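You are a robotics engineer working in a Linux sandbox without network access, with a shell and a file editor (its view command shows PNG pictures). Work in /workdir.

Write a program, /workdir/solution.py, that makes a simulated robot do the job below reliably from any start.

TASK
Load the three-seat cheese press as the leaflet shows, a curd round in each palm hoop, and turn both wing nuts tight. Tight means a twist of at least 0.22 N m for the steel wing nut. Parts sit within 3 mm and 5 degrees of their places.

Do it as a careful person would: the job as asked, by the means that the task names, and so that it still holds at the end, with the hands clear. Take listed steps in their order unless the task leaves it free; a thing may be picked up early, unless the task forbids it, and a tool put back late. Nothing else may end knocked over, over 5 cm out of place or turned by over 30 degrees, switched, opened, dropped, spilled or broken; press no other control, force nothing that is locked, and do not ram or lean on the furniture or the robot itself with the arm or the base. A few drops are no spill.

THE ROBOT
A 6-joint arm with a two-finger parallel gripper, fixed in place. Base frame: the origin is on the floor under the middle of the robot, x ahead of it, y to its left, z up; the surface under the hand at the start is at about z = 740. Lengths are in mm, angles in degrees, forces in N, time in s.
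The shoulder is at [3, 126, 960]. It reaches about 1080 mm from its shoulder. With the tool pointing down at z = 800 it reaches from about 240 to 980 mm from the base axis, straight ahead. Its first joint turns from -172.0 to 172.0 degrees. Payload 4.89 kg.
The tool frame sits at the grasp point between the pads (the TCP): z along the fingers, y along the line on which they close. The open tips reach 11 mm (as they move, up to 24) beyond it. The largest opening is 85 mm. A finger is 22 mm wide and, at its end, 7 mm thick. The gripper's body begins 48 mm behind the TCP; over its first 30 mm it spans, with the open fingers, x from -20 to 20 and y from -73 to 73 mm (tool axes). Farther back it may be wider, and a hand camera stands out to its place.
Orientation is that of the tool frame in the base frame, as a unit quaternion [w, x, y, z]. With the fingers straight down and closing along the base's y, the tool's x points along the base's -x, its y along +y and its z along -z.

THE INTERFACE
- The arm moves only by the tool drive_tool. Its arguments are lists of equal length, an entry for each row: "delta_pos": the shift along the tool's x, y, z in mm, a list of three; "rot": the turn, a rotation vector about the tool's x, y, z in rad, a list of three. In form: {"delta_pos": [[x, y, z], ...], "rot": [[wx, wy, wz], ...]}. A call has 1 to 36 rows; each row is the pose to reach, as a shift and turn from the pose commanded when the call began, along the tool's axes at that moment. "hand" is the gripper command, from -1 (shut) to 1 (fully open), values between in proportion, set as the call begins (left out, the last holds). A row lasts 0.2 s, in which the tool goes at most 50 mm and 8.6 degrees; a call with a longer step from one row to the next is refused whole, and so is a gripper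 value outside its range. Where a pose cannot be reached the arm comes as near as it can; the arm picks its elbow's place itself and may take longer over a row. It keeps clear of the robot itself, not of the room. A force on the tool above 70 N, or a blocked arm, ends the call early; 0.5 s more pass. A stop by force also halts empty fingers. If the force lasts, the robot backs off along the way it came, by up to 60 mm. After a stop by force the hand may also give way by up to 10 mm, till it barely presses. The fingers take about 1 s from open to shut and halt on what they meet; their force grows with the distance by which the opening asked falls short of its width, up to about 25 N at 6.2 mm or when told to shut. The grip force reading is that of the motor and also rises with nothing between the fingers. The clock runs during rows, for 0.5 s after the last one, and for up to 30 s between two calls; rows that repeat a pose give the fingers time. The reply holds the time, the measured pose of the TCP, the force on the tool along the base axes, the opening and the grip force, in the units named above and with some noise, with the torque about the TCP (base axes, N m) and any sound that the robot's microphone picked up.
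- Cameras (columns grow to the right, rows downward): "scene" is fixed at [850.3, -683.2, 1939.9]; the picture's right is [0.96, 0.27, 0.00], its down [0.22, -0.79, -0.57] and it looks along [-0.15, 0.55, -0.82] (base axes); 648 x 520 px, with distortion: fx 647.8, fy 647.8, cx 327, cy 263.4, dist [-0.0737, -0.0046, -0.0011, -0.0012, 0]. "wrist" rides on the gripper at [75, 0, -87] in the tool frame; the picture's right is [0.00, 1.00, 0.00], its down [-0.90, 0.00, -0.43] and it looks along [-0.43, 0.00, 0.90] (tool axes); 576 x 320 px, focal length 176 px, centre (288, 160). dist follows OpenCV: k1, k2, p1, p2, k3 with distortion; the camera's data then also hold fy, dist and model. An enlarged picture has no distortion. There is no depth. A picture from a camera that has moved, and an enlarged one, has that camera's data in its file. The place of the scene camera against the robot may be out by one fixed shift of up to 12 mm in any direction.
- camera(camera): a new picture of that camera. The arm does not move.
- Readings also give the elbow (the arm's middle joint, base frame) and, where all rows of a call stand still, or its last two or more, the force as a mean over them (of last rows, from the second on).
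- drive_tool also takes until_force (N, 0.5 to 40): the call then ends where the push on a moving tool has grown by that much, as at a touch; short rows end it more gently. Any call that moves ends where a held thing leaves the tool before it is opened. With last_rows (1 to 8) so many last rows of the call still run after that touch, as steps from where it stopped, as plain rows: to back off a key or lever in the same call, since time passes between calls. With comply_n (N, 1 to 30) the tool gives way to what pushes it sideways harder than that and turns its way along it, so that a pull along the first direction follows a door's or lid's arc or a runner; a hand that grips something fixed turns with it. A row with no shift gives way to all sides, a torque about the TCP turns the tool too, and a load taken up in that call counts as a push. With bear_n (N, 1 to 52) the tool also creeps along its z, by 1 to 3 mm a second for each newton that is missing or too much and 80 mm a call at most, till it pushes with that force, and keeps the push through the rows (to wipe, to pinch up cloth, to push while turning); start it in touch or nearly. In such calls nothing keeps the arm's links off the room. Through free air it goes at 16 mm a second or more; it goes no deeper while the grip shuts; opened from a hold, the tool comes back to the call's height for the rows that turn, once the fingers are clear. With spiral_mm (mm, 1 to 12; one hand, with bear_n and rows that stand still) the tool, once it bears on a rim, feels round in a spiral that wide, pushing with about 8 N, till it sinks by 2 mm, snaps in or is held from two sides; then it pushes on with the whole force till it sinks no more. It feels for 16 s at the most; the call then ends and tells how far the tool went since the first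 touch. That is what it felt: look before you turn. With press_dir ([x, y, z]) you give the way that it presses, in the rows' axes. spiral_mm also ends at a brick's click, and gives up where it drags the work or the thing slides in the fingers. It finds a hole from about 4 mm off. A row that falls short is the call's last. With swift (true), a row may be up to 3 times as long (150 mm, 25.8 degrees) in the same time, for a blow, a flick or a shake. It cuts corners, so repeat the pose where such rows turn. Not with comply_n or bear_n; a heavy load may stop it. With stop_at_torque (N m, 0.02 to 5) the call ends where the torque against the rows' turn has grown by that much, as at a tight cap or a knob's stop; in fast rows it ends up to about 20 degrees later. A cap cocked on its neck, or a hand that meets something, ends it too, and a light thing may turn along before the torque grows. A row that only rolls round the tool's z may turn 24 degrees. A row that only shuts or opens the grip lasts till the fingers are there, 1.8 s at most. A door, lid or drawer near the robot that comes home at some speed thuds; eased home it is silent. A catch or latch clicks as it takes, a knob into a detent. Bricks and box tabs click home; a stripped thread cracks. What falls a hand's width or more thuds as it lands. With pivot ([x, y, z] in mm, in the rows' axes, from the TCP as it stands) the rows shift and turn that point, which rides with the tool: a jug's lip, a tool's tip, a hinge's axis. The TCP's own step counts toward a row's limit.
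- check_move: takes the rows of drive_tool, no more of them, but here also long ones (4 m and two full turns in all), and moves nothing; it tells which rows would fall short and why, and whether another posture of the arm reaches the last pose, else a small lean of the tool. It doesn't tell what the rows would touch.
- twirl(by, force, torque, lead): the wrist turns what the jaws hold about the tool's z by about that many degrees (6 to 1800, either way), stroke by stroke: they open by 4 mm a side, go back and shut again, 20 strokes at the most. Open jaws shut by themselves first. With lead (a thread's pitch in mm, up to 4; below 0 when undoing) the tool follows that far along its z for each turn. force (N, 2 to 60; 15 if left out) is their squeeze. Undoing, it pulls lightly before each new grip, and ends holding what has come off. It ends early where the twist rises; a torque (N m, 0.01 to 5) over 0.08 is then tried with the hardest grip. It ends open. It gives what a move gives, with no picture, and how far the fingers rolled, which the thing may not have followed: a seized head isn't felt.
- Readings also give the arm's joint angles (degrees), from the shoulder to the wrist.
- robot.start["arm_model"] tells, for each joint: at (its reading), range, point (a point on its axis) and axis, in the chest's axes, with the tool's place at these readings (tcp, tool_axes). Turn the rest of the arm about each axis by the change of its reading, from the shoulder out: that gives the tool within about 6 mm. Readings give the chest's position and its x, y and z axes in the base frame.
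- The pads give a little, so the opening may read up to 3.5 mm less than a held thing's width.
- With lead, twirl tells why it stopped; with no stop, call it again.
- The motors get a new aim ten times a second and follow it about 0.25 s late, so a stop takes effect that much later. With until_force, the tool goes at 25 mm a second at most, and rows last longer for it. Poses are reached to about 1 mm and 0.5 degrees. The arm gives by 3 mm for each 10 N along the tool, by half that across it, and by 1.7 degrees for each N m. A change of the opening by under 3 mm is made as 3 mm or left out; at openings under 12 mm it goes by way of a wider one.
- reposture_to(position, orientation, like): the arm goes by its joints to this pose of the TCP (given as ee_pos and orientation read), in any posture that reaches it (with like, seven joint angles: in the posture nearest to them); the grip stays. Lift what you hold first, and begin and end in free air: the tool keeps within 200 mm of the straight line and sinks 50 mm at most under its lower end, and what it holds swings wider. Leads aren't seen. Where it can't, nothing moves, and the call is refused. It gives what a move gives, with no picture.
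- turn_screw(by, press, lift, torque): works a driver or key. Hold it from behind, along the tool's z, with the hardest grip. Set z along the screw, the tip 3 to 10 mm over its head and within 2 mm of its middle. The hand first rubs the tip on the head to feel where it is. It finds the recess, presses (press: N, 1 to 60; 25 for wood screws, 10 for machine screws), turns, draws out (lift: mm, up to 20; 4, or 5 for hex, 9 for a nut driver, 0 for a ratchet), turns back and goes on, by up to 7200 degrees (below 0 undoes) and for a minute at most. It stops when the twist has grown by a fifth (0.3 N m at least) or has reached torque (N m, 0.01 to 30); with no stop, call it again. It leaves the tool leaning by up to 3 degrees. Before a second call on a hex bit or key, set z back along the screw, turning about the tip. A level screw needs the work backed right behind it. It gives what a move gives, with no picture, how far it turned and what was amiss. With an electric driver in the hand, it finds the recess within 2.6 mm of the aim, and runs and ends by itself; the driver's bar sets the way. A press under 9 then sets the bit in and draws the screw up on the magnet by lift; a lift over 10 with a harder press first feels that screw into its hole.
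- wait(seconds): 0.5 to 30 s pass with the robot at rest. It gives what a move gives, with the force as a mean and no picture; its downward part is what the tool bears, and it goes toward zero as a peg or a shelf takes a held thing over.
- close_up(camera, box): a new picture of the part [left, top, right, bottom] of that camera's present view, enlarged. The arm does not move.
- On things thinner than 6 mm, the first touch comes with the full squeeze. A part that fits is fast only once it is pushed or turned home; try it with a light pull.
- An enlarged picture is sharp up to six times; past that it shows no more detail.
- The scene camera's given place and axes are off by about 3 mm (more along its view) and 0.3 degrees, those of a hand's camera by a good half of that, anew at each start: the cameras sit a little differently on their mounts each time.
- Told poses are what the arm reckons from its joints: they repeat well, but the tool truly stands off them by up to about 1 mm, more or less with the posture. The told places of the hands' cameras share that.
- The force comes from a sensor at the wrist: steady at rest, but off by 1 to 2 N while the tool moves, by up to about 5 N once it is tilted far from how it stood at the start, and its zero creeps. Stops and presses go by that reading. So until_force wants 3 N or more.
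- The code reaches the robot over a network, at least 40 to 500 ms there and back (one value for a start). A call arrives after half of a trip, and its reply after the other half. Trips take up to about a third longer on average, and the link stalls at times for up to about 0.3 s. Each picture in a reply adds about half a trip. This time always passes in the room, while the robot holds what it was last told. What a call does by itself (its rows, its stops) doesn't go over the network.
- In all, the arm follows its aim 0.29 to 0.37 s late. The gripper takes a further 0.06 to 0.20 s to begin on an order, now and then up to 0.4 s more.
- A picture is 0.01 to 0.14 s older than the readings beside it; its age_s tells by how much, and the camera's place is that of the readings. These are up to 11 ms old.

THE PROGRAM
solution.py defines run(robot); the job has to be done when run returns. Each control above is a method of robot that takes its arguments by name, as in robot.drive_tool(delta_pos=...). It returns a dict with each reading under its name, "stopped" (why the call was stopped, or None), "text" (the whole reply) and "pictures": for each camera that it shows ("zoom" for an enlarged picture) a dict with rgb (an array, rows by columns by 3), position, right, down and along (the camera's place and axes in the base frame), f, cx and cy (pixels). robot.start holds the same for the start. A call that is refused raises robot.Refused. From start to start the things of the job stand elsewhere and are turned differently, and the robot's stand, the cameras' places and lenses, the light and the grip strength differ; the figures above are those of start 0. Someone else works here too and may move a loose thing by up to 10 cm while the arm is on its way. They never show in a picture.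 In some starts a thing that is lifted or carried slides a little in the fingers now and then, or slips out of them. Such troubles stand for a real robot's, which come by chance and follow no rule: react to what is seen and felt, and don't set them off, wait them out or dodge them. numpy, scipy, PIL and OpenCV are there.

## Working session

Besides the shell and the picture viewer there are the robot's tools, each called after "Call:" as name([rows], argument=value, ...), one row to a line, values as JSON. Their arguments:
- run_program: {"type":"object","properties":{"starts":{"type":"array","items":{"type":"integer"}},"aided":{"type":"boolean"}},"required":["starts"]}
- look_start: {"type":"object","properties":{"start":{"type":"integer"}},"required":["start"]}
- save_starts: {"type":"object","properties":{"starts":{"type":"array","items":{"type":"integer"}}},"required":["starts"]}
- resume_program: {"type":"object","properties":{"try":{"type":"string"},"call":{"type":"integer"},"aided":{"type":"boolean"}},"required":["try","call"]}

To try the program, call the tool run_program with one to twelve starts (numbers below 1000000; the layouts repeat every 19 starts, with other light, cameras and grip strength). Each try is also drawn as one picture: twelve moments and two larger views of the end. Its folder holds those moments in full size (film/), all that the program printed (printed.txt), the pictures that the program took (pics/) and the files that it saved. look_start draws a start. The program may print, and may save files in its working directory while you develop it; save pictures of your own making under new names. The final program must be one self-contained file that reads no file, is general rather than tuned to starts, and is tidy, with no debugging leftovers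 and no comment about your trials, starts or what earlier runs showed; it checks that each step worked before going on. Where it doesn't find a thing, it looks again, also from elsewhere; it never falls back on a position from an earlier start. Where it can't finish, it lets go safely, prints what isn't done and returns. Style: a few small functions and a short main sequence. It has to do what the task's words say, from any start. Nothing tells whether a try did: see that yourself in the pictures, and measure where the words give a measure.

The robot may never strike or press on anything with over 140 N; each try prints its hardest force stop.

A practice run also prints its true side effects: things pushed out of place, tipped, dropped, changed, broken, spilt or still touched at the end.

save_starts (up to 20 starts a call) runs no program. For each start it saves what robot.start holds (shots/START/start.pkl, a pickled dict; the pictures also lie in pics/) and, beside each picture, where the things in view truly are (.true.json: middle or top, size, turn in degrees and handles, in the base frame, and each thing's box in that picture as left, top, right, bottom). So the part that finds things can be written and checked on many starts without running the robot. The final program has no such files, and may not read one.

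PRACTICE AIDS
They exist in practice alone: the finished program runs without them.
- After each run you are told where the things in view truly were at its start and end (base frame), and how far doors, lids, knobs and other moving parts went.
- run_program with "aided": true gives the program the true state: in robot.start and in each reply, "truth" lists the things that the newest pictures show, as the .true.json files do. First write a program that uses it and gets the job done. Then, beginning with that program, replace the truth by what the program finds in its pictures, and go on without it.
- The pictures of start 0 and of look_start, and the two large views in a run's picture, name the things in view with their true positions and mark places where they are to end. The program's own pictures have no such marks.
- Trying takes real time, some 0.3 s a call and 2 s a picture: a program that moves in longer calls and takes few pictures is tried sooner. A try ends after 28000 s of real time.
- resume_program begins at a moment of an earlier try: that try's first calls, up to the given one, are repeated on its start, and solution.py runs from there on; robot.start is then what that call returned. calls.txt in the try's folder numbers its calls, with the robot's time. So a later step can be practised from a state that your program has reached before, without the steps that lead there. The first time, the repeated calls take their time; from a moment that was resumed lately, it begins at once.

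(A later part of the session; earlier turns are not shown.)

Call:
run_program(starts=[27,46,20,21,22,23,25,38,45,62], aided=true)

```text
start 27: the program ran to its end; ended at 1305 s after 565 calls; force stops 0; side effects: none; picture: runs/030_start27/film.png
truly, at the start (base frame, mm): three-seat press bed middle [235.0, 517.0, 805.0], turned 0.0 degrees; plaited palm hoop middle [556.0, 458.0, 762.0], turned 5.0 degrees; fresh curd round middle [20.0, 572.0, 755.0], turned 79.0 degrees; beech follower middle [540.0, 581.0, 758.0], turned -93.0 degrees; plaited palm hoop middle [333.0, 681.0, 762.0], turned -96.0 degrees; fresh curd round middle [12.0, 267.0, 755.0], turned 66.0 degrees; beech follower middle [768.0, 600.0, 758.0], turned -99.0 degrees; plaited palm hoop middle [663.0, 616.0, 762.0], turned 82.0 degrees; fresh curd round middle [46.0, 788.0, 755.0], turned -17.0 degrees; beech follower middle [739.0, 493.0, 758.0], turned -19.0 degrees; dark press beam middle [250.0, 605.0, 750.0], turned 0.0 degrees; brass collar middle [98.0, 324.0, 746.0], turned 127.0 degrees; brass collar middle [344.0, 414.0, 746.0], turned -33.0 degrees; steel wing nut middle [-212.0, 364.0, 747.0], turned 173.0 degrees; steel wing nut middle [12.0, 391.0, 747.0], turned -175.0 degrees; white draining board middle [-50.0, 485.0, 745.0], turned 0.0 degrees
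truly, at the end (base frame, mm): three-seat press bed middle [235.0, 516.0, 805.0], turned -1.0 degrees; plaited palm hoop middle [235.0, 515.0, 783.0], turned -27.0 degrees; beech follower middle [155.0, 516.0, 809.0], turned -123.0 degrees; plaited palm hoop middle [155.0, 517.0, 783.0], turned -155.0 degrees; beech follower middle [314.0, 515.0, 809.0], turned -131.0 degrees; plaited palm hoop middle [314.0, 515.0, 783.0], turned 37.0 degrees; beech follower middle [235.0, 516.0, 809.0], turned -49.0 degrees; dark press beam middle [234.0, 516.0, 837.0], turned -1.0 degrees; brass collar middle [365.0, 514.0, 853.0], turned 36.0 degrees; brass collar middle [105.0, 518.0, 853.0], turned -79.0 degrees; steel wing nut middle [365.0, 514.0, 871.0], turned -96.0 degrees; steel wing nut middle [105.0, 517.0, 871.0], turned -36.0 degrees; press leaflet middle [313.0, 846.0, 873.0], turned -6.0 degrees
Trying again: the fingers missed a curd
Trying again: the fingers met something beside a beam
Trying again: the fingers met something beside a beam
Trying again: the fingers met something beside a beam
The press is loaded and both nuts are tight.

start 46: the program ran to its end; ended at 1245 s after 539 calls; force stops 0; side effects: none; picture: runs/030_start46/film.png
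truly, at the start (base frame, mm): three-seat press bed middle [235.0, 517.0, 805.0], turned 0.0 degrees; plaited palm hoop middle [556.0, 458.0, 762.0], turned 5.0 degrees; fresh curd round middle [20.0, 572.0, 755.0], turned 79.0 degrees; beech follower middle [540.0, 581.0, 758.0], turned -93.0 degrees; plaited palm hoop middle [333.0, 681.0, 762.0], turned -96.0 degrees; fresh curd round middle [12.0, 267.0, 755.0], turned 66.0 degrees; beech follower middle [768.0, 600.0, 758.0], turned -99.0 degrees; plaited palm hoop middle [663.0, 616.0, 762.0], turned 82.0 degrees; fresh curd round middle [46.0, 788.0, 755.0], turned -17.0 degrees; beech follower middle [739.0, 493.0, 758.0], turned -19.0 degrees; dark press beam middle [250.0, 605.0, 750.0], turned 0.0 degrees; brass collar middle [98.0, 324.0, 746.0], turned 127.0 degrees; brass collar middle [344.0, 414.0, 746.0], turned -33.0 degrees; steel wing nut middle [-212.0, 364.0, 747.0], turned 173.0 degrees; steel wing nut middle [12.0, 391.0, 747.0], turned -175.0 degrees; white draining board middle [-50.0, 485.0, 745.0], turned 0.0 degrees
truly, at the end (base frame, mm): three-seat press bed middle [235.0, 518.0, 805.0], turned -1.0 degrees; plaited palm hoop middle [235.0, 518.0, 783.0], turned -26.0 degrees; beech follower middle [155.0, 519.0, 809.0], turned -124.0 degrees; plaited palm hoop middle [156.0, 519.0, 783.0], turned -156.0 degrees; beech follower middle [317.0, 517.0, 809.0], turned -131.0 degrees; plaited palm hoop middle [316.0, 517.0, 783.0], turned 50.0 degrees; beech follower middle [235.0, 518.0, 809.0], turned -50.0 degrees; dark press beam middle [235.0, 518.0, 837.0], turned -1.0 degrees; brass collar middle [366.0, 517.0, 853.0], turned 36.0 degrees; brass collar middle [105.0, 520.0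, 853.0], turned -79.0 degrees; steel wing nut middle [365.0, 517.0, 871.0], turned -99.0 degrees; steel wing nut middle [105.0, 519.0, 871.0], turned -35.0 degrees; white draining board middle [-50.0, 485.0, 745.0], turned 0.0 degrees; press leaflet middle [313.0, 846.0, 873.0], turned -6.0 degrees
Trying again: the fingers missed a hoop
Trying again: the fingers met something beside a beam
The press is loaded and both nuts are tight.

start 20: the program ran to its end; ended at 1125 s after 509 calls; force stops 0; side effects: none; picture: runs/030_start20/film.png
truly, at the start (base frame, mm): three-seat press bed middle [568.0, 294.0, 805.0], turned -49.0 degrees; plaited palm hoop middle [688.0, 51.0, 762.0], turned -93.0 degrees; fresh curd round middle [428.0, 668.0, 755.0], turned -20.0 degrees; beech follower middle [909.0, -88.0, 758.0], turned 126.0 degrees; plaited palm hoop middle [956.0, 100.0, 762.0], turned 16.0 degrees; beech follower middle [785.0, 267.0, 758.0], turned 53.0 degrees; plaited palm hoop middle [615.0, -23.0, 762.0], turned 13.0 degrees; fresh curd round middle [525.0, 606.0, 755.0], turned -17.0 degrees; beech follower middle [870.0, 220.0, 758.0], turned -159.0 degrees; dark press beam middle [651.0, 430.0, 750.0], turned 127.0 degrees; brass collar middle [407.0, 591.0, 746.0], turned 177.0 degrees; brass collar middle [167.0, 409.0, 746.0], turned -120.0 degrees; steel wing nut middle [306.0, 665.0, 747.0], turned 103.0 degrees; steel wing nut middle [391.0, 300.0, 747.0], turned 18.0 degrees
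truly, at the end (base frame, mm): three-seat press bed middle [568.0, 294.0, 805.0], turned -49.0 degrees; plaited palm hoop middle [620.0, 234.0, 783.0], turned -144.0 degrees; beech follower middle [516.0, 355.0, 809.0], turned -87.0 degrees; plaited palm hoop middle [517.0, 355.0, 783.0], turned -32.0 degrees; beech follower middle [620.0, 234.0, 809.0], turned -11.0 degrees; plaited palm hoop middle [568.0, 294.0, 783.0], turned -23.0 degrees; beech follower middle [568.0, 294.0, 809.0], turned 152.0 degrees; dark press beam middle [568.0, 294.0, 837.0], turned 131.0 degrees; brass collar middle [654.0, 196.0, 852.0], turned 32.0 degrees; brass collar middle [483.0, 392.0, 853.0], turned 105.0 degrees; steel wing nut middle [483.0, 392.0, 871.0], turned 124.0 degrees; steel wing nut middle [653.0, 196.0, 871.0], turned 146.0 degrees; white draining board middle [351.0, 480.0, 745.0], turned -48.0 degrees; press leaflet middle [882.0, 453.0, 873.0], turned -39.0 degrees
Trying again: a part has slipped
Trying again: a part has slipped
The press is loaded and both nuts are tight.

start 21: the program ran to its end; ended at 1269 s after 550 calls; force stops 0; side effects: none; picture: runs/030_start21/film.png
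truly, at the start (base frame, mm): three-seat press bed middle [570.0, 205.0, 805.0], turned -44.0 degrees; plaited palm hoop middle [780.0, 47.0, 762.0], turned -110.0 degrees; fresh curd round middle [211.0, 379.0, 755.0], turned -24.0 degrees; beech follower middle [451.0, 94.0, 758.0], turned 82.0 degrees; plaited palm hoop middle [965.0, -118.0, 762.0], turned 112.0 degrees; fresh curd round middle [362.0, 386.0, 765.0], turned 7.0 degrees; beech follower middle [591.0, 19.0, 758.0], turned -71.0 degrees; plaited palm hoop middle [919.0, -15.0, 762.0], turned 83.0 degrees; fresh curd round middle [647.0, 396.0, 755.0], turned 88.0 degrees; beech follower middle [670.0, -84.0, 758.0], turned -108.0 degrees; dark press beam middle [795.0, 211.0, 750.0], turned 143.0 degrees; brass collar middle [501.0, 421.0, 746.0], turned -48.0 degrees; brass collar middle [438.0, 518.0, 746.0], turned 89.0 degrees; steel wing nut middle [574.0, 345.0, 747.0], turned 94.0 degrees; steel wing nut middle [379.0, 615.0, 747.0], turned 82.0 degrees
truly, at the end (base frame, mm): three-seat press bed middle [570.0, 206.0, 805.0], turned -44.0 degrees; plaited palm hoop middle [627.0, 149.0, 783.0], turned -154.0 degrees; beech follower middle [627.0, 150.0, 809.0], turned 54.0 degrees; plaited palm hoop middle [512.0, 261.0, 783.0], turned 73.0 degrees; beech follower middle [570.0, 205.0, 809.0], turned -107.0 degrees; plaited palm hoop middle [570.0, 205.0, 783.0], turned 53.0 degrees; beech follower middle [512.0, 261.0, 809.0], turned -125.0 degrees; dark press beam middle [571.0, 205.0, 837.0], turned 136.0 degrees; brass collar middle [663.0, 115.0, 853.0], turned -123.0 degrees; steel wing nut middle [664.0, 115.0, 871.0], turned -141.0 degrees; steel wing nut middle [477.0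, 296.0, 871.0], turned 75.0 degrees; press leaflet middle [807.0, 476.0, 873.0], turned -47.0 degrees
Trying again: a part has slipped
Trying again: the fingers missed a follower
Trying again: a part has slipped
The press is loaded and both nuts are tight.

start 22: the program ran to its end; ended at 232 s after 119 calls; force stops 0; side effects: none; picture: runs/030_start22/film.png
truly, at the start (base frame, mm): three-seat press bed middle [597.0, 182.0, 805.0], turned -45.0 degrees; plaited palm hoop middle [511.0, 47.0, 762.0], turned -97.0 degrees; fresh curd round middle [481.0, 422.0, 755.0], turned 82.0 degrees; beech follower middle [844.0, 54.0, 758.0], turned -160.0 degrees; plaited palm hoop middle [925.0, -6.0, 762.0], turned 131.0 degrees; fresh curd round middle [359.0, 234.0, 755.0], turned -174.0 degrees; beech follower middle [806.0, -123.0, 758.0], turned 30.0 degrees; plaited palm hoop middle [1013.0, -111.0, 762.0], turned 149.0 degrees; fresh curd round middle [391.0, 333.0, 765.0], turned 165.0 degrees; beech follower middle [618.0, -23.0, 758.0], turned -161.0 degrees; dark press beam middle [697.0, 242.0, 750.0], turned -41.0 degrees; brass collar middle [404.0, 185.0, 746.0], turned 49.0 degrees; brass collar middle [748.0, 280.0, 746.0], turned 153.0 degrees; steel wing nut middle [400.0, 511.0, 747.0], turned 102.0 degrees; steel wing nut middle [211.0, 367.0, 747.0], turned 3.0 degrees; white draining board middle [394.0, 368.0, 745.0], turned -43.0 degrees
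truly, at the end (base frame, mm): three-seat press bed middle [597.0, 182.0, 805.0], turned -45.0 degrees; plaited palm hoop middle [654.0, 125.0, 783.0], turned 144.0 degrees; fresh curd round middle [481.0, 422.0, 755.0], turned 82.0 degrees; beech follower middle [844.0, 54.0, 758.0], turned -160.0 degrees; plaited palm hoop middle [597.0, 182.0, 783.0], turned 101.0 degrees; fresh curd round middle [359.0, 234.0, 755.0], turned -174.0 degrees; beech follower middle [806.0, -123.0, 758.0], turned 30.0 degrees; plaited palm hoop middle [1075.0, -167.0, 762.0], turned 150.0 degrees; fresh curd round middle [391.0, 333.0, 765.0], turned 165.0 degrees; beech follower middle [618.0, -23.0, 758.0], turned -161.0 degrees; dark press beam middle [697.0, 242.0, 750.0], turned -41.0 degrees; brass collar middle [404.0, 185.0, 746.0], turned 49.0 degrees; brass collar middle [748.0, 280.0, 746.0], turned 153.0 degrees; steel wing nut middle [400.0, 511.0, 747.0], turned 102.0 degrees; steel wing nut middle [211.0, 367.0, 747.0], turned 3.0 degrees; wooden salt chest middle [1216.0, 71.0, 794.0], turned -49.0 degrees
Trying again: a part has slipped
Trying again: the fingers missed a hoop
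Trying again: the arm fell short
Trying again: the arm fell short
Trying again: the arm fell short
Trying again: the arm fell short
Trying again: the arm fell short
Trying again: the arm fell short
Trying again: the arm fell short
Trying again: the arm fell short
Trying again: the arm fell short
Stopped: a hoop is not in its place. Not done: hoop, curd, curd, curd, follower, follower, follower, beam, collar, collar, nut, nut, tightening

start 23: the program ran to its end; ended at 1111 s after 501 calls; force stops 0; side effects: none; picture: runs/030_start23/film.png
truly, at the start (base frame, mm): three-seat press bed middle [502.0, 292.0, 805.0], turned -46.0 degrees; plaited palm hoop middle [830.0, 208.0, 762.0], turned -114.0 degrees; fresh curd round middle [340.0, 438.0, 761.0], turned -2.0 degrees; beech follower middle [681.0, -55.0, 758.0], turned 120.0 degrees; plaited palm hoop middle [959.0, 121.0, 762.0], turned -18.0 degrees; fresh curd round middle [141.0, 614.0, 755.0], turned 162.0 degrees; beech follower middle [675.0, 157.0, 758.0], turned -28.0 degrees; plaited palm hoop middle [480.0, 69.0, 762.0], turned 105.0 degrees; fresh curd round middle [384.0, 237.0, 755.0], turned 162.0 degrees; beech follower middle [621.0, 66.0, 758.0], turned 166.0 degrees; dark press beam middle [578.0, 397.0, 750.0], turned -50.0 degrees; brass collar middle [277.0, 613.0, 746.0], turned 158.0 degrees; brass collar middle [252.0, 670.0, 746.0], turned 158.0 degrees; steel wing nut middle [365.0, 534.0, 747.0], turned -47.0 degrees; steel wing nut middle [343.0, 669.0, 747.0], turned 172.0 degrees; press leaflet middle [736.0, 549.0, 873.0], turned -40.0 degrees
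truly, at the end (base frame, mm): three-seat press bed middle [502.0, 292.0, 805.0], turned -47.0 degrees; plaited palm hoop middle [502.0, 292.0, 783.0], turned -161.0 degrees; beech follower middle [448.0, 351.0, 809.0], turned 89.0 degrees; plaited palm hoop middle [447.0, 350.0, 783.0], turned -65.0 degrees; beech follower middle [558.0, 235.0, 809.0], turned -74.0 degrees; plaited palm hoop middle [558.0, 234.0, 783.0], turned 59.0 degrees; beech follower middle [503.0, 292.0, 809.0], turned 135.0 degrees; dark press beam middle [503.0, 293.0, 837.0], turned -47.0 degrees; brass collar middle [592.0, 197.0, 853.0], turned 51.0 degrees; brass collar middle [414.0, 386.0, 853.0], turned 51.0 degrees; steel wing nut middle [592.0, 197.0, 871.0], turned -139.0 degrees; steel wing nut middle [413.0, 386.0, 871.0], turned -67.0 degrees; white draining board middle [264.0, 447.0, 745.0], turned -50.0 degrees; press leaflet middle [736.0, 549.0, 873.0], turned -40.0 degrees
Trying again: the fingers missed a hoop
The press is loaded and both nuts are tight.

start 25: the program ran to its end; ended at 1274 s after 546 calls; force stops 0; side effects: none; picture: runs/030_start25/film.png
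truly, at the start (base frame, mm): three-seat press bed middle [393.0, -240.0, 805.0], turned -149.0 degrees; plaited palm hoop middle [712.0, -429.0, 762.0], turned 139.0 degrees; fresh curd round middle [312.0, 95.0, 755.0], turned -28.0 degrees; beech follower middle [587.0, -520.0, 758.0], turned -153.0 degrees; plaited palm hoop middle [407.0, -464.0, 762.0], turned -135.0 degrees; fresh curd round middle [643.0, 31.0, 765.0], turned 39.0 degrees; beech follower middle [485.0, -563.0, 758.0], turned -1.0 degrees; plaited palm hoop middle [580.0, -603.0, 762.0], turned 5.0 degrees; fresh curd round middle [682.0, -204.0, 755.0], turned -93.0 degrees; beech follower middle [565.0, -411.0, 758.0], turned -85.0 degrees; dark press beam middle [610.0, -189.0, 750.0], turned -92.0 degrees; brass collar middle [399.0, 96.0, 746.0], turned 143.0 degrees; brass collar middle [542.0, -58.0, 746.0], turned -105.0 degrees; steel wing nut middle [541.0, 319.0, 747.0], turned -153.0 degrees; steel wing nut middle [431.0, -47.0, 747.0], turned -117.0 degrees
truly, at the end (base frame, mm): three-seat press bed middle [392.0, -239.0, 805.0], turned -148.0 degrees; plaited palm hoop middle [393.0, -239.0, 783.0], turned -145.0 degrees; beech follower middle [459.0, -197.0, 809.0], turned -62.0 degrees; plaited palm hoop middle [323.0, -281.0, 783.0], turned -44.0 degrees; beech follower middle [393.0, -238.0, 809.0], turned -75.0 degrees; plaited palm hoop middle [460.0, -197.0, 783.0], turned 96.0 degrees; beech follower middle [324.0, -281.0, 809.0], turned 171.0 degrees; dark press beam middle [393.0, -240.0, 837.0], turned -148.0 degrees; brass collar middle [504.0, -172.0, 853.0], turned 172.0 degrees; brass collar middle [282.0, -308.0, 853.0], turned -46.0 degrees; steel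 wing nut middle [282.0, -307.0, 871.0], turned -72.0 degrees; steel wing nut middle [503.0, -172.0, 871.0], turned -69.0 degrees
The press is loaded and both nuts are tight.

start 38: the program ran to its end; ended at 1340 s after 512 calls; force stops 0; side effects: none; picture: runs/030_start38/film.png
truly, at the start (base frame, mm): three-seat press bed middle [564.0, 65.0, 805.0], turned -155.0 degrees; plaited palm hoop middle [720.0, 293.0, 762.0], turned 138.0 degrees; fresh curd round middle [264.0, 280.0, 755.0], turned 142.0 degrees; beech follower middle [912.0, -205.0, 758.0], turned 68.0 degrees; plaited palm hoop middle [853.0, 168.0, 762.0], turned -34.0 degrees; fresh curd round middle [535.0, 536.0, 755.0], turned -145.0 degrees; beech follower middle [827.0, -118.0, 758.0], turned 99.0 degrees; plaited palm hoop middle [775.0, 50.0, 762.0], turned 120.0 degrees; fresh curd round middle [405.0, 143.0, 755.0], turned 108.0 degrees; beech follower middle [972.0, -44.0, 758.0], turned -36.0 degrees; dark press beam middle [669.0, 253.0, 750.0], turned -45.0 degrees; brass collar middle [541.0, 286.0, 746.0], turned -31.0 degrees; brass collar middle [517.0, 220.0, 746.0], turned 95.0 degrees; steel wing nut middle [209.0, 465.0, 747.0], turned 142.0 degrees; steel wing nut middle [498.0, 417.0, 747.0], turned -166.0 degrees; white draining board middle [378.0, 378.0, 745.0], turned -45.0 degrees
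truly, at the end (base frame, mm): three-seat press bed middle [564.0, 65.0, 805.0], turned -155.0 degrees; plaited palm hoop middle [563.0, 65.0, 783.0], turned 146.0 degrees; beech follower middle [564.0, 65.0, 809.0], turned 108.0 degrees; plaited palm hoop middle [637.0, 99.0, 783.0], turned -9.0 degrees; beech follower middle [492.0, 31.0, 809.0], turned 139.0 degrees; plaited palm hoop middle [491.0, 30.0, 783.0], turned 144.0 degrees; beech follower middle [636.0, 99.0, 809.0], turned 18.0 degrees; dark press beam middle [563.0, 65.0, 837.0], turned 25.0 degrees; brass collar middle [682.0, 121.0, 852.0], turned -21.0 degrees; brass collar middle [446.0, 10.0, 853.0], turned 104.0 degrees; steel wing nut middle [681.0, 120.0, 871.0], turned 179.0 degrees; steel wing nut middle [446.0, 9.0, 872.0], turned 129.0 degrees; white draining board middle [378.0, 378.0, 745.0], turned -45.0 degrees
The press is loaded and both nuts are tight.

start 45: the program ran to its end; ended at 1194 s after 501 calls; force stops 0; side effects: none; picture: runs/030_start45/film.png
truly, at the start (base frame, mm): three-seat press bed middle [514.0, -328.0, 805.0], turned -89.0 degrees; plaited palm hoop middle [325.0, -369.0, 762.0], turned 128.0 degrees; fresh curd round middle [493.0, -30.0, 765.0], turned -149.0 degrees; beech follower middle [361.0, -699.0, 758.0], turned 66.0 degrees; plaited palm hoop middle [636.0, -592.0, 762.0], turned 151.0 degrees; fresh curd round middle [691.0, -95.0, 755.0], turned -6.0 degrees; beech follower middle [565.0, -832.0, 758.0], turned -178.0 degrees; plaited palm hoop middle [532.0, -604.0, 762.0], turned 146.0 degrees; fresh curd round middle [293.0, -42.0, 755.0], turned -94.0 degrees; beech follower middle [584.0, -745.0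, 758.0], turned -137.0 degrees; dark press beam middle [660.0, -362.0, 750.0], turned -82.0 degrees; brass collar middle [407.0, -340.0, 746.0], turned 80.0 degrees; brass collar middle [360.0, -94.0, 746.0], turned 161.0 degrees; steel wing nut middle [357.0, -28.0, 747.0], turned -82.0 degrees; steel wing nut middle [608.0, -16.0, 747.0], turned 135.0 degrees; white draining board middle [493.0, -45.0, 745.0], turned -101.0 degrees
truly, at the end (base frame, mm): three-seat press bed middle [516.0, -326.0, 805.0], turned -89.0 degrees; plaited palm hoop middle [517.0, -406.0, 783.0], turned 98.0 degrees; beech follower middle [517.0, -406.0, 809.0], turned 52.0 degrees; plaited palm hoop middle [515.0, -246.0, 783.0], turned 121.0 degrees; beech follower middle [515.0, -247.0, 809.0], turned 153.0 degrees; plaited palm hoop middle [516.0, -325.0, 783.0], turned 110.0 degrees; beech follower middle [515.0, -326.0, 809.0], turned -167.0 degrees; dark press beam middle [516.0, -327.0, 837.0], turned -89.0 degrees; brass collar middle [519.0, -457.0, 853.0], turned 51.0 degrees; brass collar middle [514.0, -195.0, 853.0], turned 116.0 degrees; steel wing nut middle [513.0, -196.0, 871.0], turned 20.0 degrees; steel wing nut middle [518.0, -456.0, 871.0], turned -22.0 degrees; press leaflet middle [829.0, -370.0, 873.0], turned -91.0 degrees
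The press is loaded and both nuts are tight.

start 62: the program ran to its end; ended at 1330 s after 576 calls; force stops 0; side effects: none; picture: runs/030_start62/film.png
truly, at the start (base frame, mm): three-seat press bed middle [376.0, -288.0, 805.0], turned -172.0 degrees; plaited palm hoop middle [587.0, -595.0, 762.0], turned 3.0 degrees; fresh curd round middle [603.0, 207.0, 755.0], turned -162.0 degrees; beech follower middle [459.0, -413.0, 758.0], turned -17.0 degrees; plaited palm hoop middle [609.0, -472.0, 762.0], turned -149.0 degrees; fresh curd round middle [320.0, -164.0, 755.0], turned -77.0 degrees; beech follower middle [773.0, -542.0, 758.0], turned 179.0 degrees; plaited palm hoop middle [489.0, -670.0, 762.0], turned 75.0 degrees; fresh curd round middle [377.0, 103.0, 755.0], turned 139.0 degrees; beech follower middle [381.0, -582.0, 758.0], turned 135.0 degrees; dark press beam middle [593.0, -237.0, 750.0], turned -99.0 degrees; brass collar middle [589.0, 55.0, 746.0], turned 83.0 degrees; brass collar middle [690.0, 145.0, 746.0], turned -158.0 degrees; steel wing nut middle [414.0, -122.0, 747.0], turned 91.0 degrees; steel wing nut middle [505.0, -164.0, 747.0], turned -74.0 degrees
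truly, at the end (base frame, mm): three-seat press bed middle [376.0, -289.0, 805.0], turned -171.0 degrees; plaited palm hoop middle [377.0, -288.0, 783.0], turned 72.0 degrees; beech follower middle [297.0, -300.0, 809.0], turned 51.0 degrees; plaited palm hoop middle [296.0, -300.0, 783.0], turned -97.0 degrees; beech follower middle [456.0, -276.0, 809.0], turned -112.0 degrees; plaited palm hoop middle [456.0, -276.0, 783.0], turned 135.0 degrees; beech follower middle [377.0, -288.0, 809.0], turned -142.0 degrees; dark press beam middle [377.0, -288.0, 837.0], turned -171.0 degrees; brass collar middle [248.0, -309.0, 852.0], turned -74.0 degrees; brass collar middle [504.0, -268.0, 853.0], turned -149.0 degrees; steel wing nut middle [248.0, -309.0, 871.0], turned 67.0 degrees; steel wing nut middle [505.0, -269.0, 871.0], turned 47.0 degrees; press leaflet middle [832.0, -186.0, 873.0], turned -85.0 degrees; white draining board middle [485.0, 50.0, 745.0], turned -90.0 degrees
Trying again: a part has slipped
Trying again: a part has slipped
Trying again: a part has slipped
Trying again: a part has slipped
The press is loaded and both nuts are tight.
```

```bash
cd /workdir && ls && ls runs | tail -30 && wc -l src/*
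```

```text
build.py
dev.py
dev2.py
ds.py
e1.py
e2.py
e3.py
e4.py
e5.py
e6.py
ed.py
endpos.py
geo1.py
geo2.py
geo3.py
geo4.py
lib0.py
lib1.py
mont.py
nutlog.py
old
ortho.py
pics
runs
shots
show.py
solution.py
src
st1.py
start0
stats.py
t1.py
t10.py
t11.py
t12.py
t13.py
t14.py
t15.py
t16.py
t17.py
t18.py
t19.py
t2.py
t20.py
t21.py
t22.py
t23.py
t24.py
t25.py
t26.py
t3.py
t4.py
t5.py
t6.py
t7.py
t8.py
t9.py
tmp
tr.sh
x1.py
x2.py
x3.py
x4.py
025_start4
025_start5
025_start6
025_start8
026_start8
027_start8
028_start7
028_start8
029_start10
029_start11
029_start12
029_start13
029_start14
029_start15
029_start16
029_start17
029_start18
029_start4
029_start8
029_start9
030_start20
030_start21
030_start22
030_start23
030_start25
030_start27
030_start38
030_start45
030_start46
030_start62
   81 src/a_geom.py
  147 src/b_arm.py
  130 src/c_plan.py
  217 src/d_fit.py
  138 src/e_chart.py
   85 src/f_eye.py
  190 src/f_sight.py
  390 src/g_job.py
   26 src/t_log.py
 1404 total
```

```bash
cd /workdir && cat src/a_geom.py src/b_arm.py
```

```text
"""Loads the three-seat cheese press and tightens its wing nuts. Units: mm, degrees, N."""
from collections import namedtuple
from contextlib import suppress
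from dataclasses import dataclass

import cv2
import numpy as np
from scipy import ndimage
from scipy.spatial.transform import Rotation

TABLE = 740.0
CRUISE = TABLE + 205
SEATS = (-80.0, 0.0, 80.0)
STUDS = (-130.0, 130.0)
STUD_TOP = 129.3
UP = np.array([0.0, 0.0, 1.0])


class Mishap(Exception):
    """Something went amiss; the step is worth another try."""


class Trouble(Exception):
    """A step that could not be brought off."""


# ---------------------------------------------------------------- poses (4 x 4 matrices)

def shift(x=0.0, y=0.0, z=0.0):
    pose = np.eye(4)
    pose[:3, 3] = x, y, z
    return pose


def spin(axis, degrees):
    pose = np.eye(4)
    pose[:3, :3] = Rotation.from_euler(axis, degrees, degrees=True).as_matrix()
    return pose


def moved(pose, points):
    return np.asarray(points, float) @ pose[:3, :3].T + pose[:3, 3]


def turn_between(a, b):
    return Rotation.from_matrix(a[:3, :3].T @ b[:3, :3]).as_rotvec()


def heading(vector):
    return np.degrees(np.arctan2(vector[1], vector[0]))


def tilt_of(pose):
    return np.degrees(np.arccos(np.clip(pose[2, 2], -1, 1)))


def apart(a, b):
    return np.hypot(*(a[:2, 3] - b[:2, 3]))


def raised(pose, by):
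    return shift(z=by) @ pose


def at_height(pose, z):
    return raised(pose, z - pose[2, 3])


DOWN = spin('y', 180)
inverse = np.linalg.inv


def attitude(yaw, lean=0.0):
    """Fingers down with the camera behind as seen along yaw; a lean swings the tips forward."""
    return spin('z', yaw) @ spin('y', -lean) @ DOWN


def tip(opening):
    """How far the fingertips reach beyond the TCP."""
    return np.sqrt(57.15 ** 2 - (opening / 2 - 4.9) ** 2) - 32.0


# ---------------------------------------------------------------- the arm

class Arm:
    """Straight moves, long moves and the gripper, in the base frame."""
    SIDE, WRIST, OFFSET = 133.7, 242.0, 100.0
    STAND = (185.0, 150.0, 815.0)    # the stand's top corner at the front left

    def __init__(self, robot):
        self.robot = robot
        self.hub = np.add(robot.start['chest position'], robot.start['arm_model']['point'][0])
        self.held = None
        self.note(robot.start)

    def note(self, reply):
        self.reply = reply
        self.pose = shift(*reply['ee_pos'])
        self.pose[:3, :3] = Rotation.from_quat(np.roll(reply['orientation'], -1)).as_matrix()
        self.opening = reply['grip_width']
        return reply

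    def bearing(self, pose):
        return heading(pose[:2, 3] - self.hub[:2])

    def posture(self, pose):
        """A pose as swing, wrist radius, TCP height, pitch, roll and turn of the last joint."""
        wrist = pose[:3, 3] - self.WRIST * pose[:3, 2] - self.hub
        out = np.sqrt(max(wrist[0] ** 2 + wrist[1] ** 2 - self.SIDE ** 2, 1.0))
        swing = (heading(wrist) - heading((out, self.SIDE)) + 180) % 360 - 180
        hand = Rotation.from_matrix((spin('z', -swing) @ pose @ DOWN)[:3, :3])
        return np.r_[swing, out, pose[2, 3], hand.as_euler('YXZ', degrees=True)]

    def pose_of(self, posture):
        swing, out, z, *hand = posture
        pose = shift(*self.hub) @ spin('z', swing) @ shift(out, self.SIDE) @ spin('YXZ', hand) @ DOWN
        return at_height(pose @ shift(z=self.WRIST), z)

    def bounds(self, posture):
        """The least and the greatest wrist radius; on the left, the robot's body keeps the upper arm from leaning back."""
        swing, _, z, pitch, sway, _ = posture
        pitch, sway, back = np.radians([pitch, sway, np.interp(swing, (15, 36, 70, 120), (-50, -15, -14, 4))])
        rise = z - self.hub[2] + self.WRIST * np.cos(pitch) * np.cos(sway) + self.OFFSET * np.sin(pitch)
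        near, far, forearm = np.sqrt(np.maximum(np.square([185, 806, 392]) - np.square([rise, rise, rise - 425 * np.cos(back)]), 0))
        offset = self.OFFSET * np.cos(pitch)
        return max(offset + near, offset + forearm + 425 * np.sin(back), 215), offset + far

    def reaches(self, pose, spare=0.0):
        swing, out, *_, roll = posture = self.posture(pose)
        least, most = self.bounds(posture)
        return least + spare < out < most - spare and -105 < swing < 120 and abs(roll) < 171

    def works_at(self, pose, spare=0.0):
        """Tells whether the arm reaches a pose and can come to it from above."""
        return self.reaches(pose, spare) and self.reaches(at_height(pose, CRUISE), spare)

    def links(self, pose):
        """Points under the end of the forearm and the link that joins it to the wrist."""
        swing, _, _, pitch = self.posture(pose)[:4]
        wrist = shift(*moved(pose, (0, 0, -self.WRIST))) @ spin('z', swing)
        joint = wrist @ shift(*moved(spin('y', pitch), (-self.OFFSET, 0, 0)))
        return moved(joint, np.vstack([box((-40, 0, 40), np.arange(-185, 61, 35), (-48,)), box((-80, -120), (-165, -130, -95), (-35,))]))

    def let_go(self):
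        """Notes that the held part has left the fingers here."""
        if self.held:
            part, hold = self.held
            part.pose, self.held = self.pose @ hold, None

    def drive(self, poses, **options):
        """Runs through the poses; tells whether a stop that was asked for came."""
        feeling = options.keys() - {'hand'}
        for first in range(0, len(poses), 36):
            rows, opening = poses[first:first + 36], self.opening
            try:
                stop = self.note(self.robot.drive_tool(
                    delta_pos=[(inverse(self.pose) @ row)[:3, 3].tolist() for row in rows],
                    rot=[turn_between(self.pose, row).tolist() for row in rows], **options))['stopped']
            except self.robot.Refused as refusal:
                raise Mishap(f'a move was refused: {refusal}') from None
            trace('drive', self, rows[-1], options)  #dbg
            if stop and 'left the tool' in stop:
                self.note(self.robot.wait(seconds=1))
                if abs(self.opening - opening) > 2.5 or self.reply['grip_force'] < 0.7:
                    self.let_go()
                raise Mishap('a part has slipped')
            if stop and (not feeling or 'blocked' in stop or 'limit' in stop):
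                raise Mishap(stop)
            if stop:
                return True
            if not feeling and np.linalg.norm((self.pose - rows[-1])[:3, 3]) > 8:
                raise Mishap('the arm fell short')
        return False

    @staticmethod
    def line(start, end, step=45.0, turn=8.0):
        way, rotation = end[:3, 3] - start[:3, 3], turn_between(start, end)
        count = int(max(np.linalg.norm(way) / step, np.degrees(np.linalg.norm(rotation)) / turn)) + 1
        poses = [shift(*(way * k / count)) @ start for k in range(1, count + 1)]
        for k, pose in enumerate(poses, 1):
            pose[:3, :3] = start[:3, :3] @ Rotation.from_rotvec(rotation * k / count).as_matrix()
        return poses

    def go(self, pose, step=40.0):
        self.drive(self.line(self.pose, pose, step))

    def route(self, pose, height, reach=560):
        """Poses at a height from over the hand to over a pose; on the way the wrist draws in to a reach."""
        stations = [self.posture(at_height(end, height)) for end in (self.pose, self.pose, pose, pose)]
        for station in stations[1:3]:
            station[1] = np.clip(station[1], 300, reach)
        postures = stations[:1]
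        for a, b in zip(stations, stations[1:]):
            count = int(np.abs((b - a) / (1.2, 15, 15, 2, 2, 3)).max() + 0.9)
            postures += [a + (b - a) * k / count for k in range(1, count + 1)]
        for posture in postures:
            posture[1] = max(posture[1], self.bounds(posture)[0] + 1)
        return [self.pose_of(posture) for posture in postures]

    def follow(self, route, pose, step=42.0, opening=0):
        """Rises to a route, follows it and sinks to a pose, without cutting those two corners."""
        rows = self.line(self.pose, route[0], step) + route[:1]
        for here, ahead in zip(route, route[1:]):
            if len(self.line(rows[-1], ahead, step, 7.5)) > 1:
                rows += self.line(rows[-1], here, step)
        rows += self.line(rows[-1], route[-1], step) + self.line(route[-1], route[-1]) + self.line(route[-1], pose, step)
        self.drive(rows, **({'hand': opening / 42.5 - 1} if opening else {}))

    def roll(self, by, step=22.0, **options):
        """Turns the hand about its own axis, clockwise from above; tells whether a stop came."""
        angles = np.linspace(0, by, int(abs(by) / step) + 2)[1:]
        return self.drive([self.pose @ spin('z', angle) for angle in angles], **options)

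    def rise(self):
        self.go(at_height(self.pose, max(CRUISE, self.pose[2, 3])))

    def grip(self, opening):
        self.note(self.robot.drive_tool(delta_pos=[[0, 0, 0]] * 2, rot=[[0, 0, 0]] * 2, hand=opening / 42.5 - 1))
        trace('grip', self, self.pose, opening)  #dbg

    def lower(self, pose, slow_at, force=4.0):
        """Sinks to a pose, creeping near the given heights; tells whether something was touched."""
        heights = [self.pose[2, 3]]
        while heights[-1] > pose[2, 3]:
            near = min(abs(heights[-1] - 1 - z) for z in slow_at)
            heights.append(max(heights[-1] - np.clip(near / 2, 1.2, 5.0), pose[2, 3]))
        rows = [at_height(pose, z) for z in heights]
        return self.drive(self.line(self.pose, rows[0]) + rows[1:], until_force=force)
```

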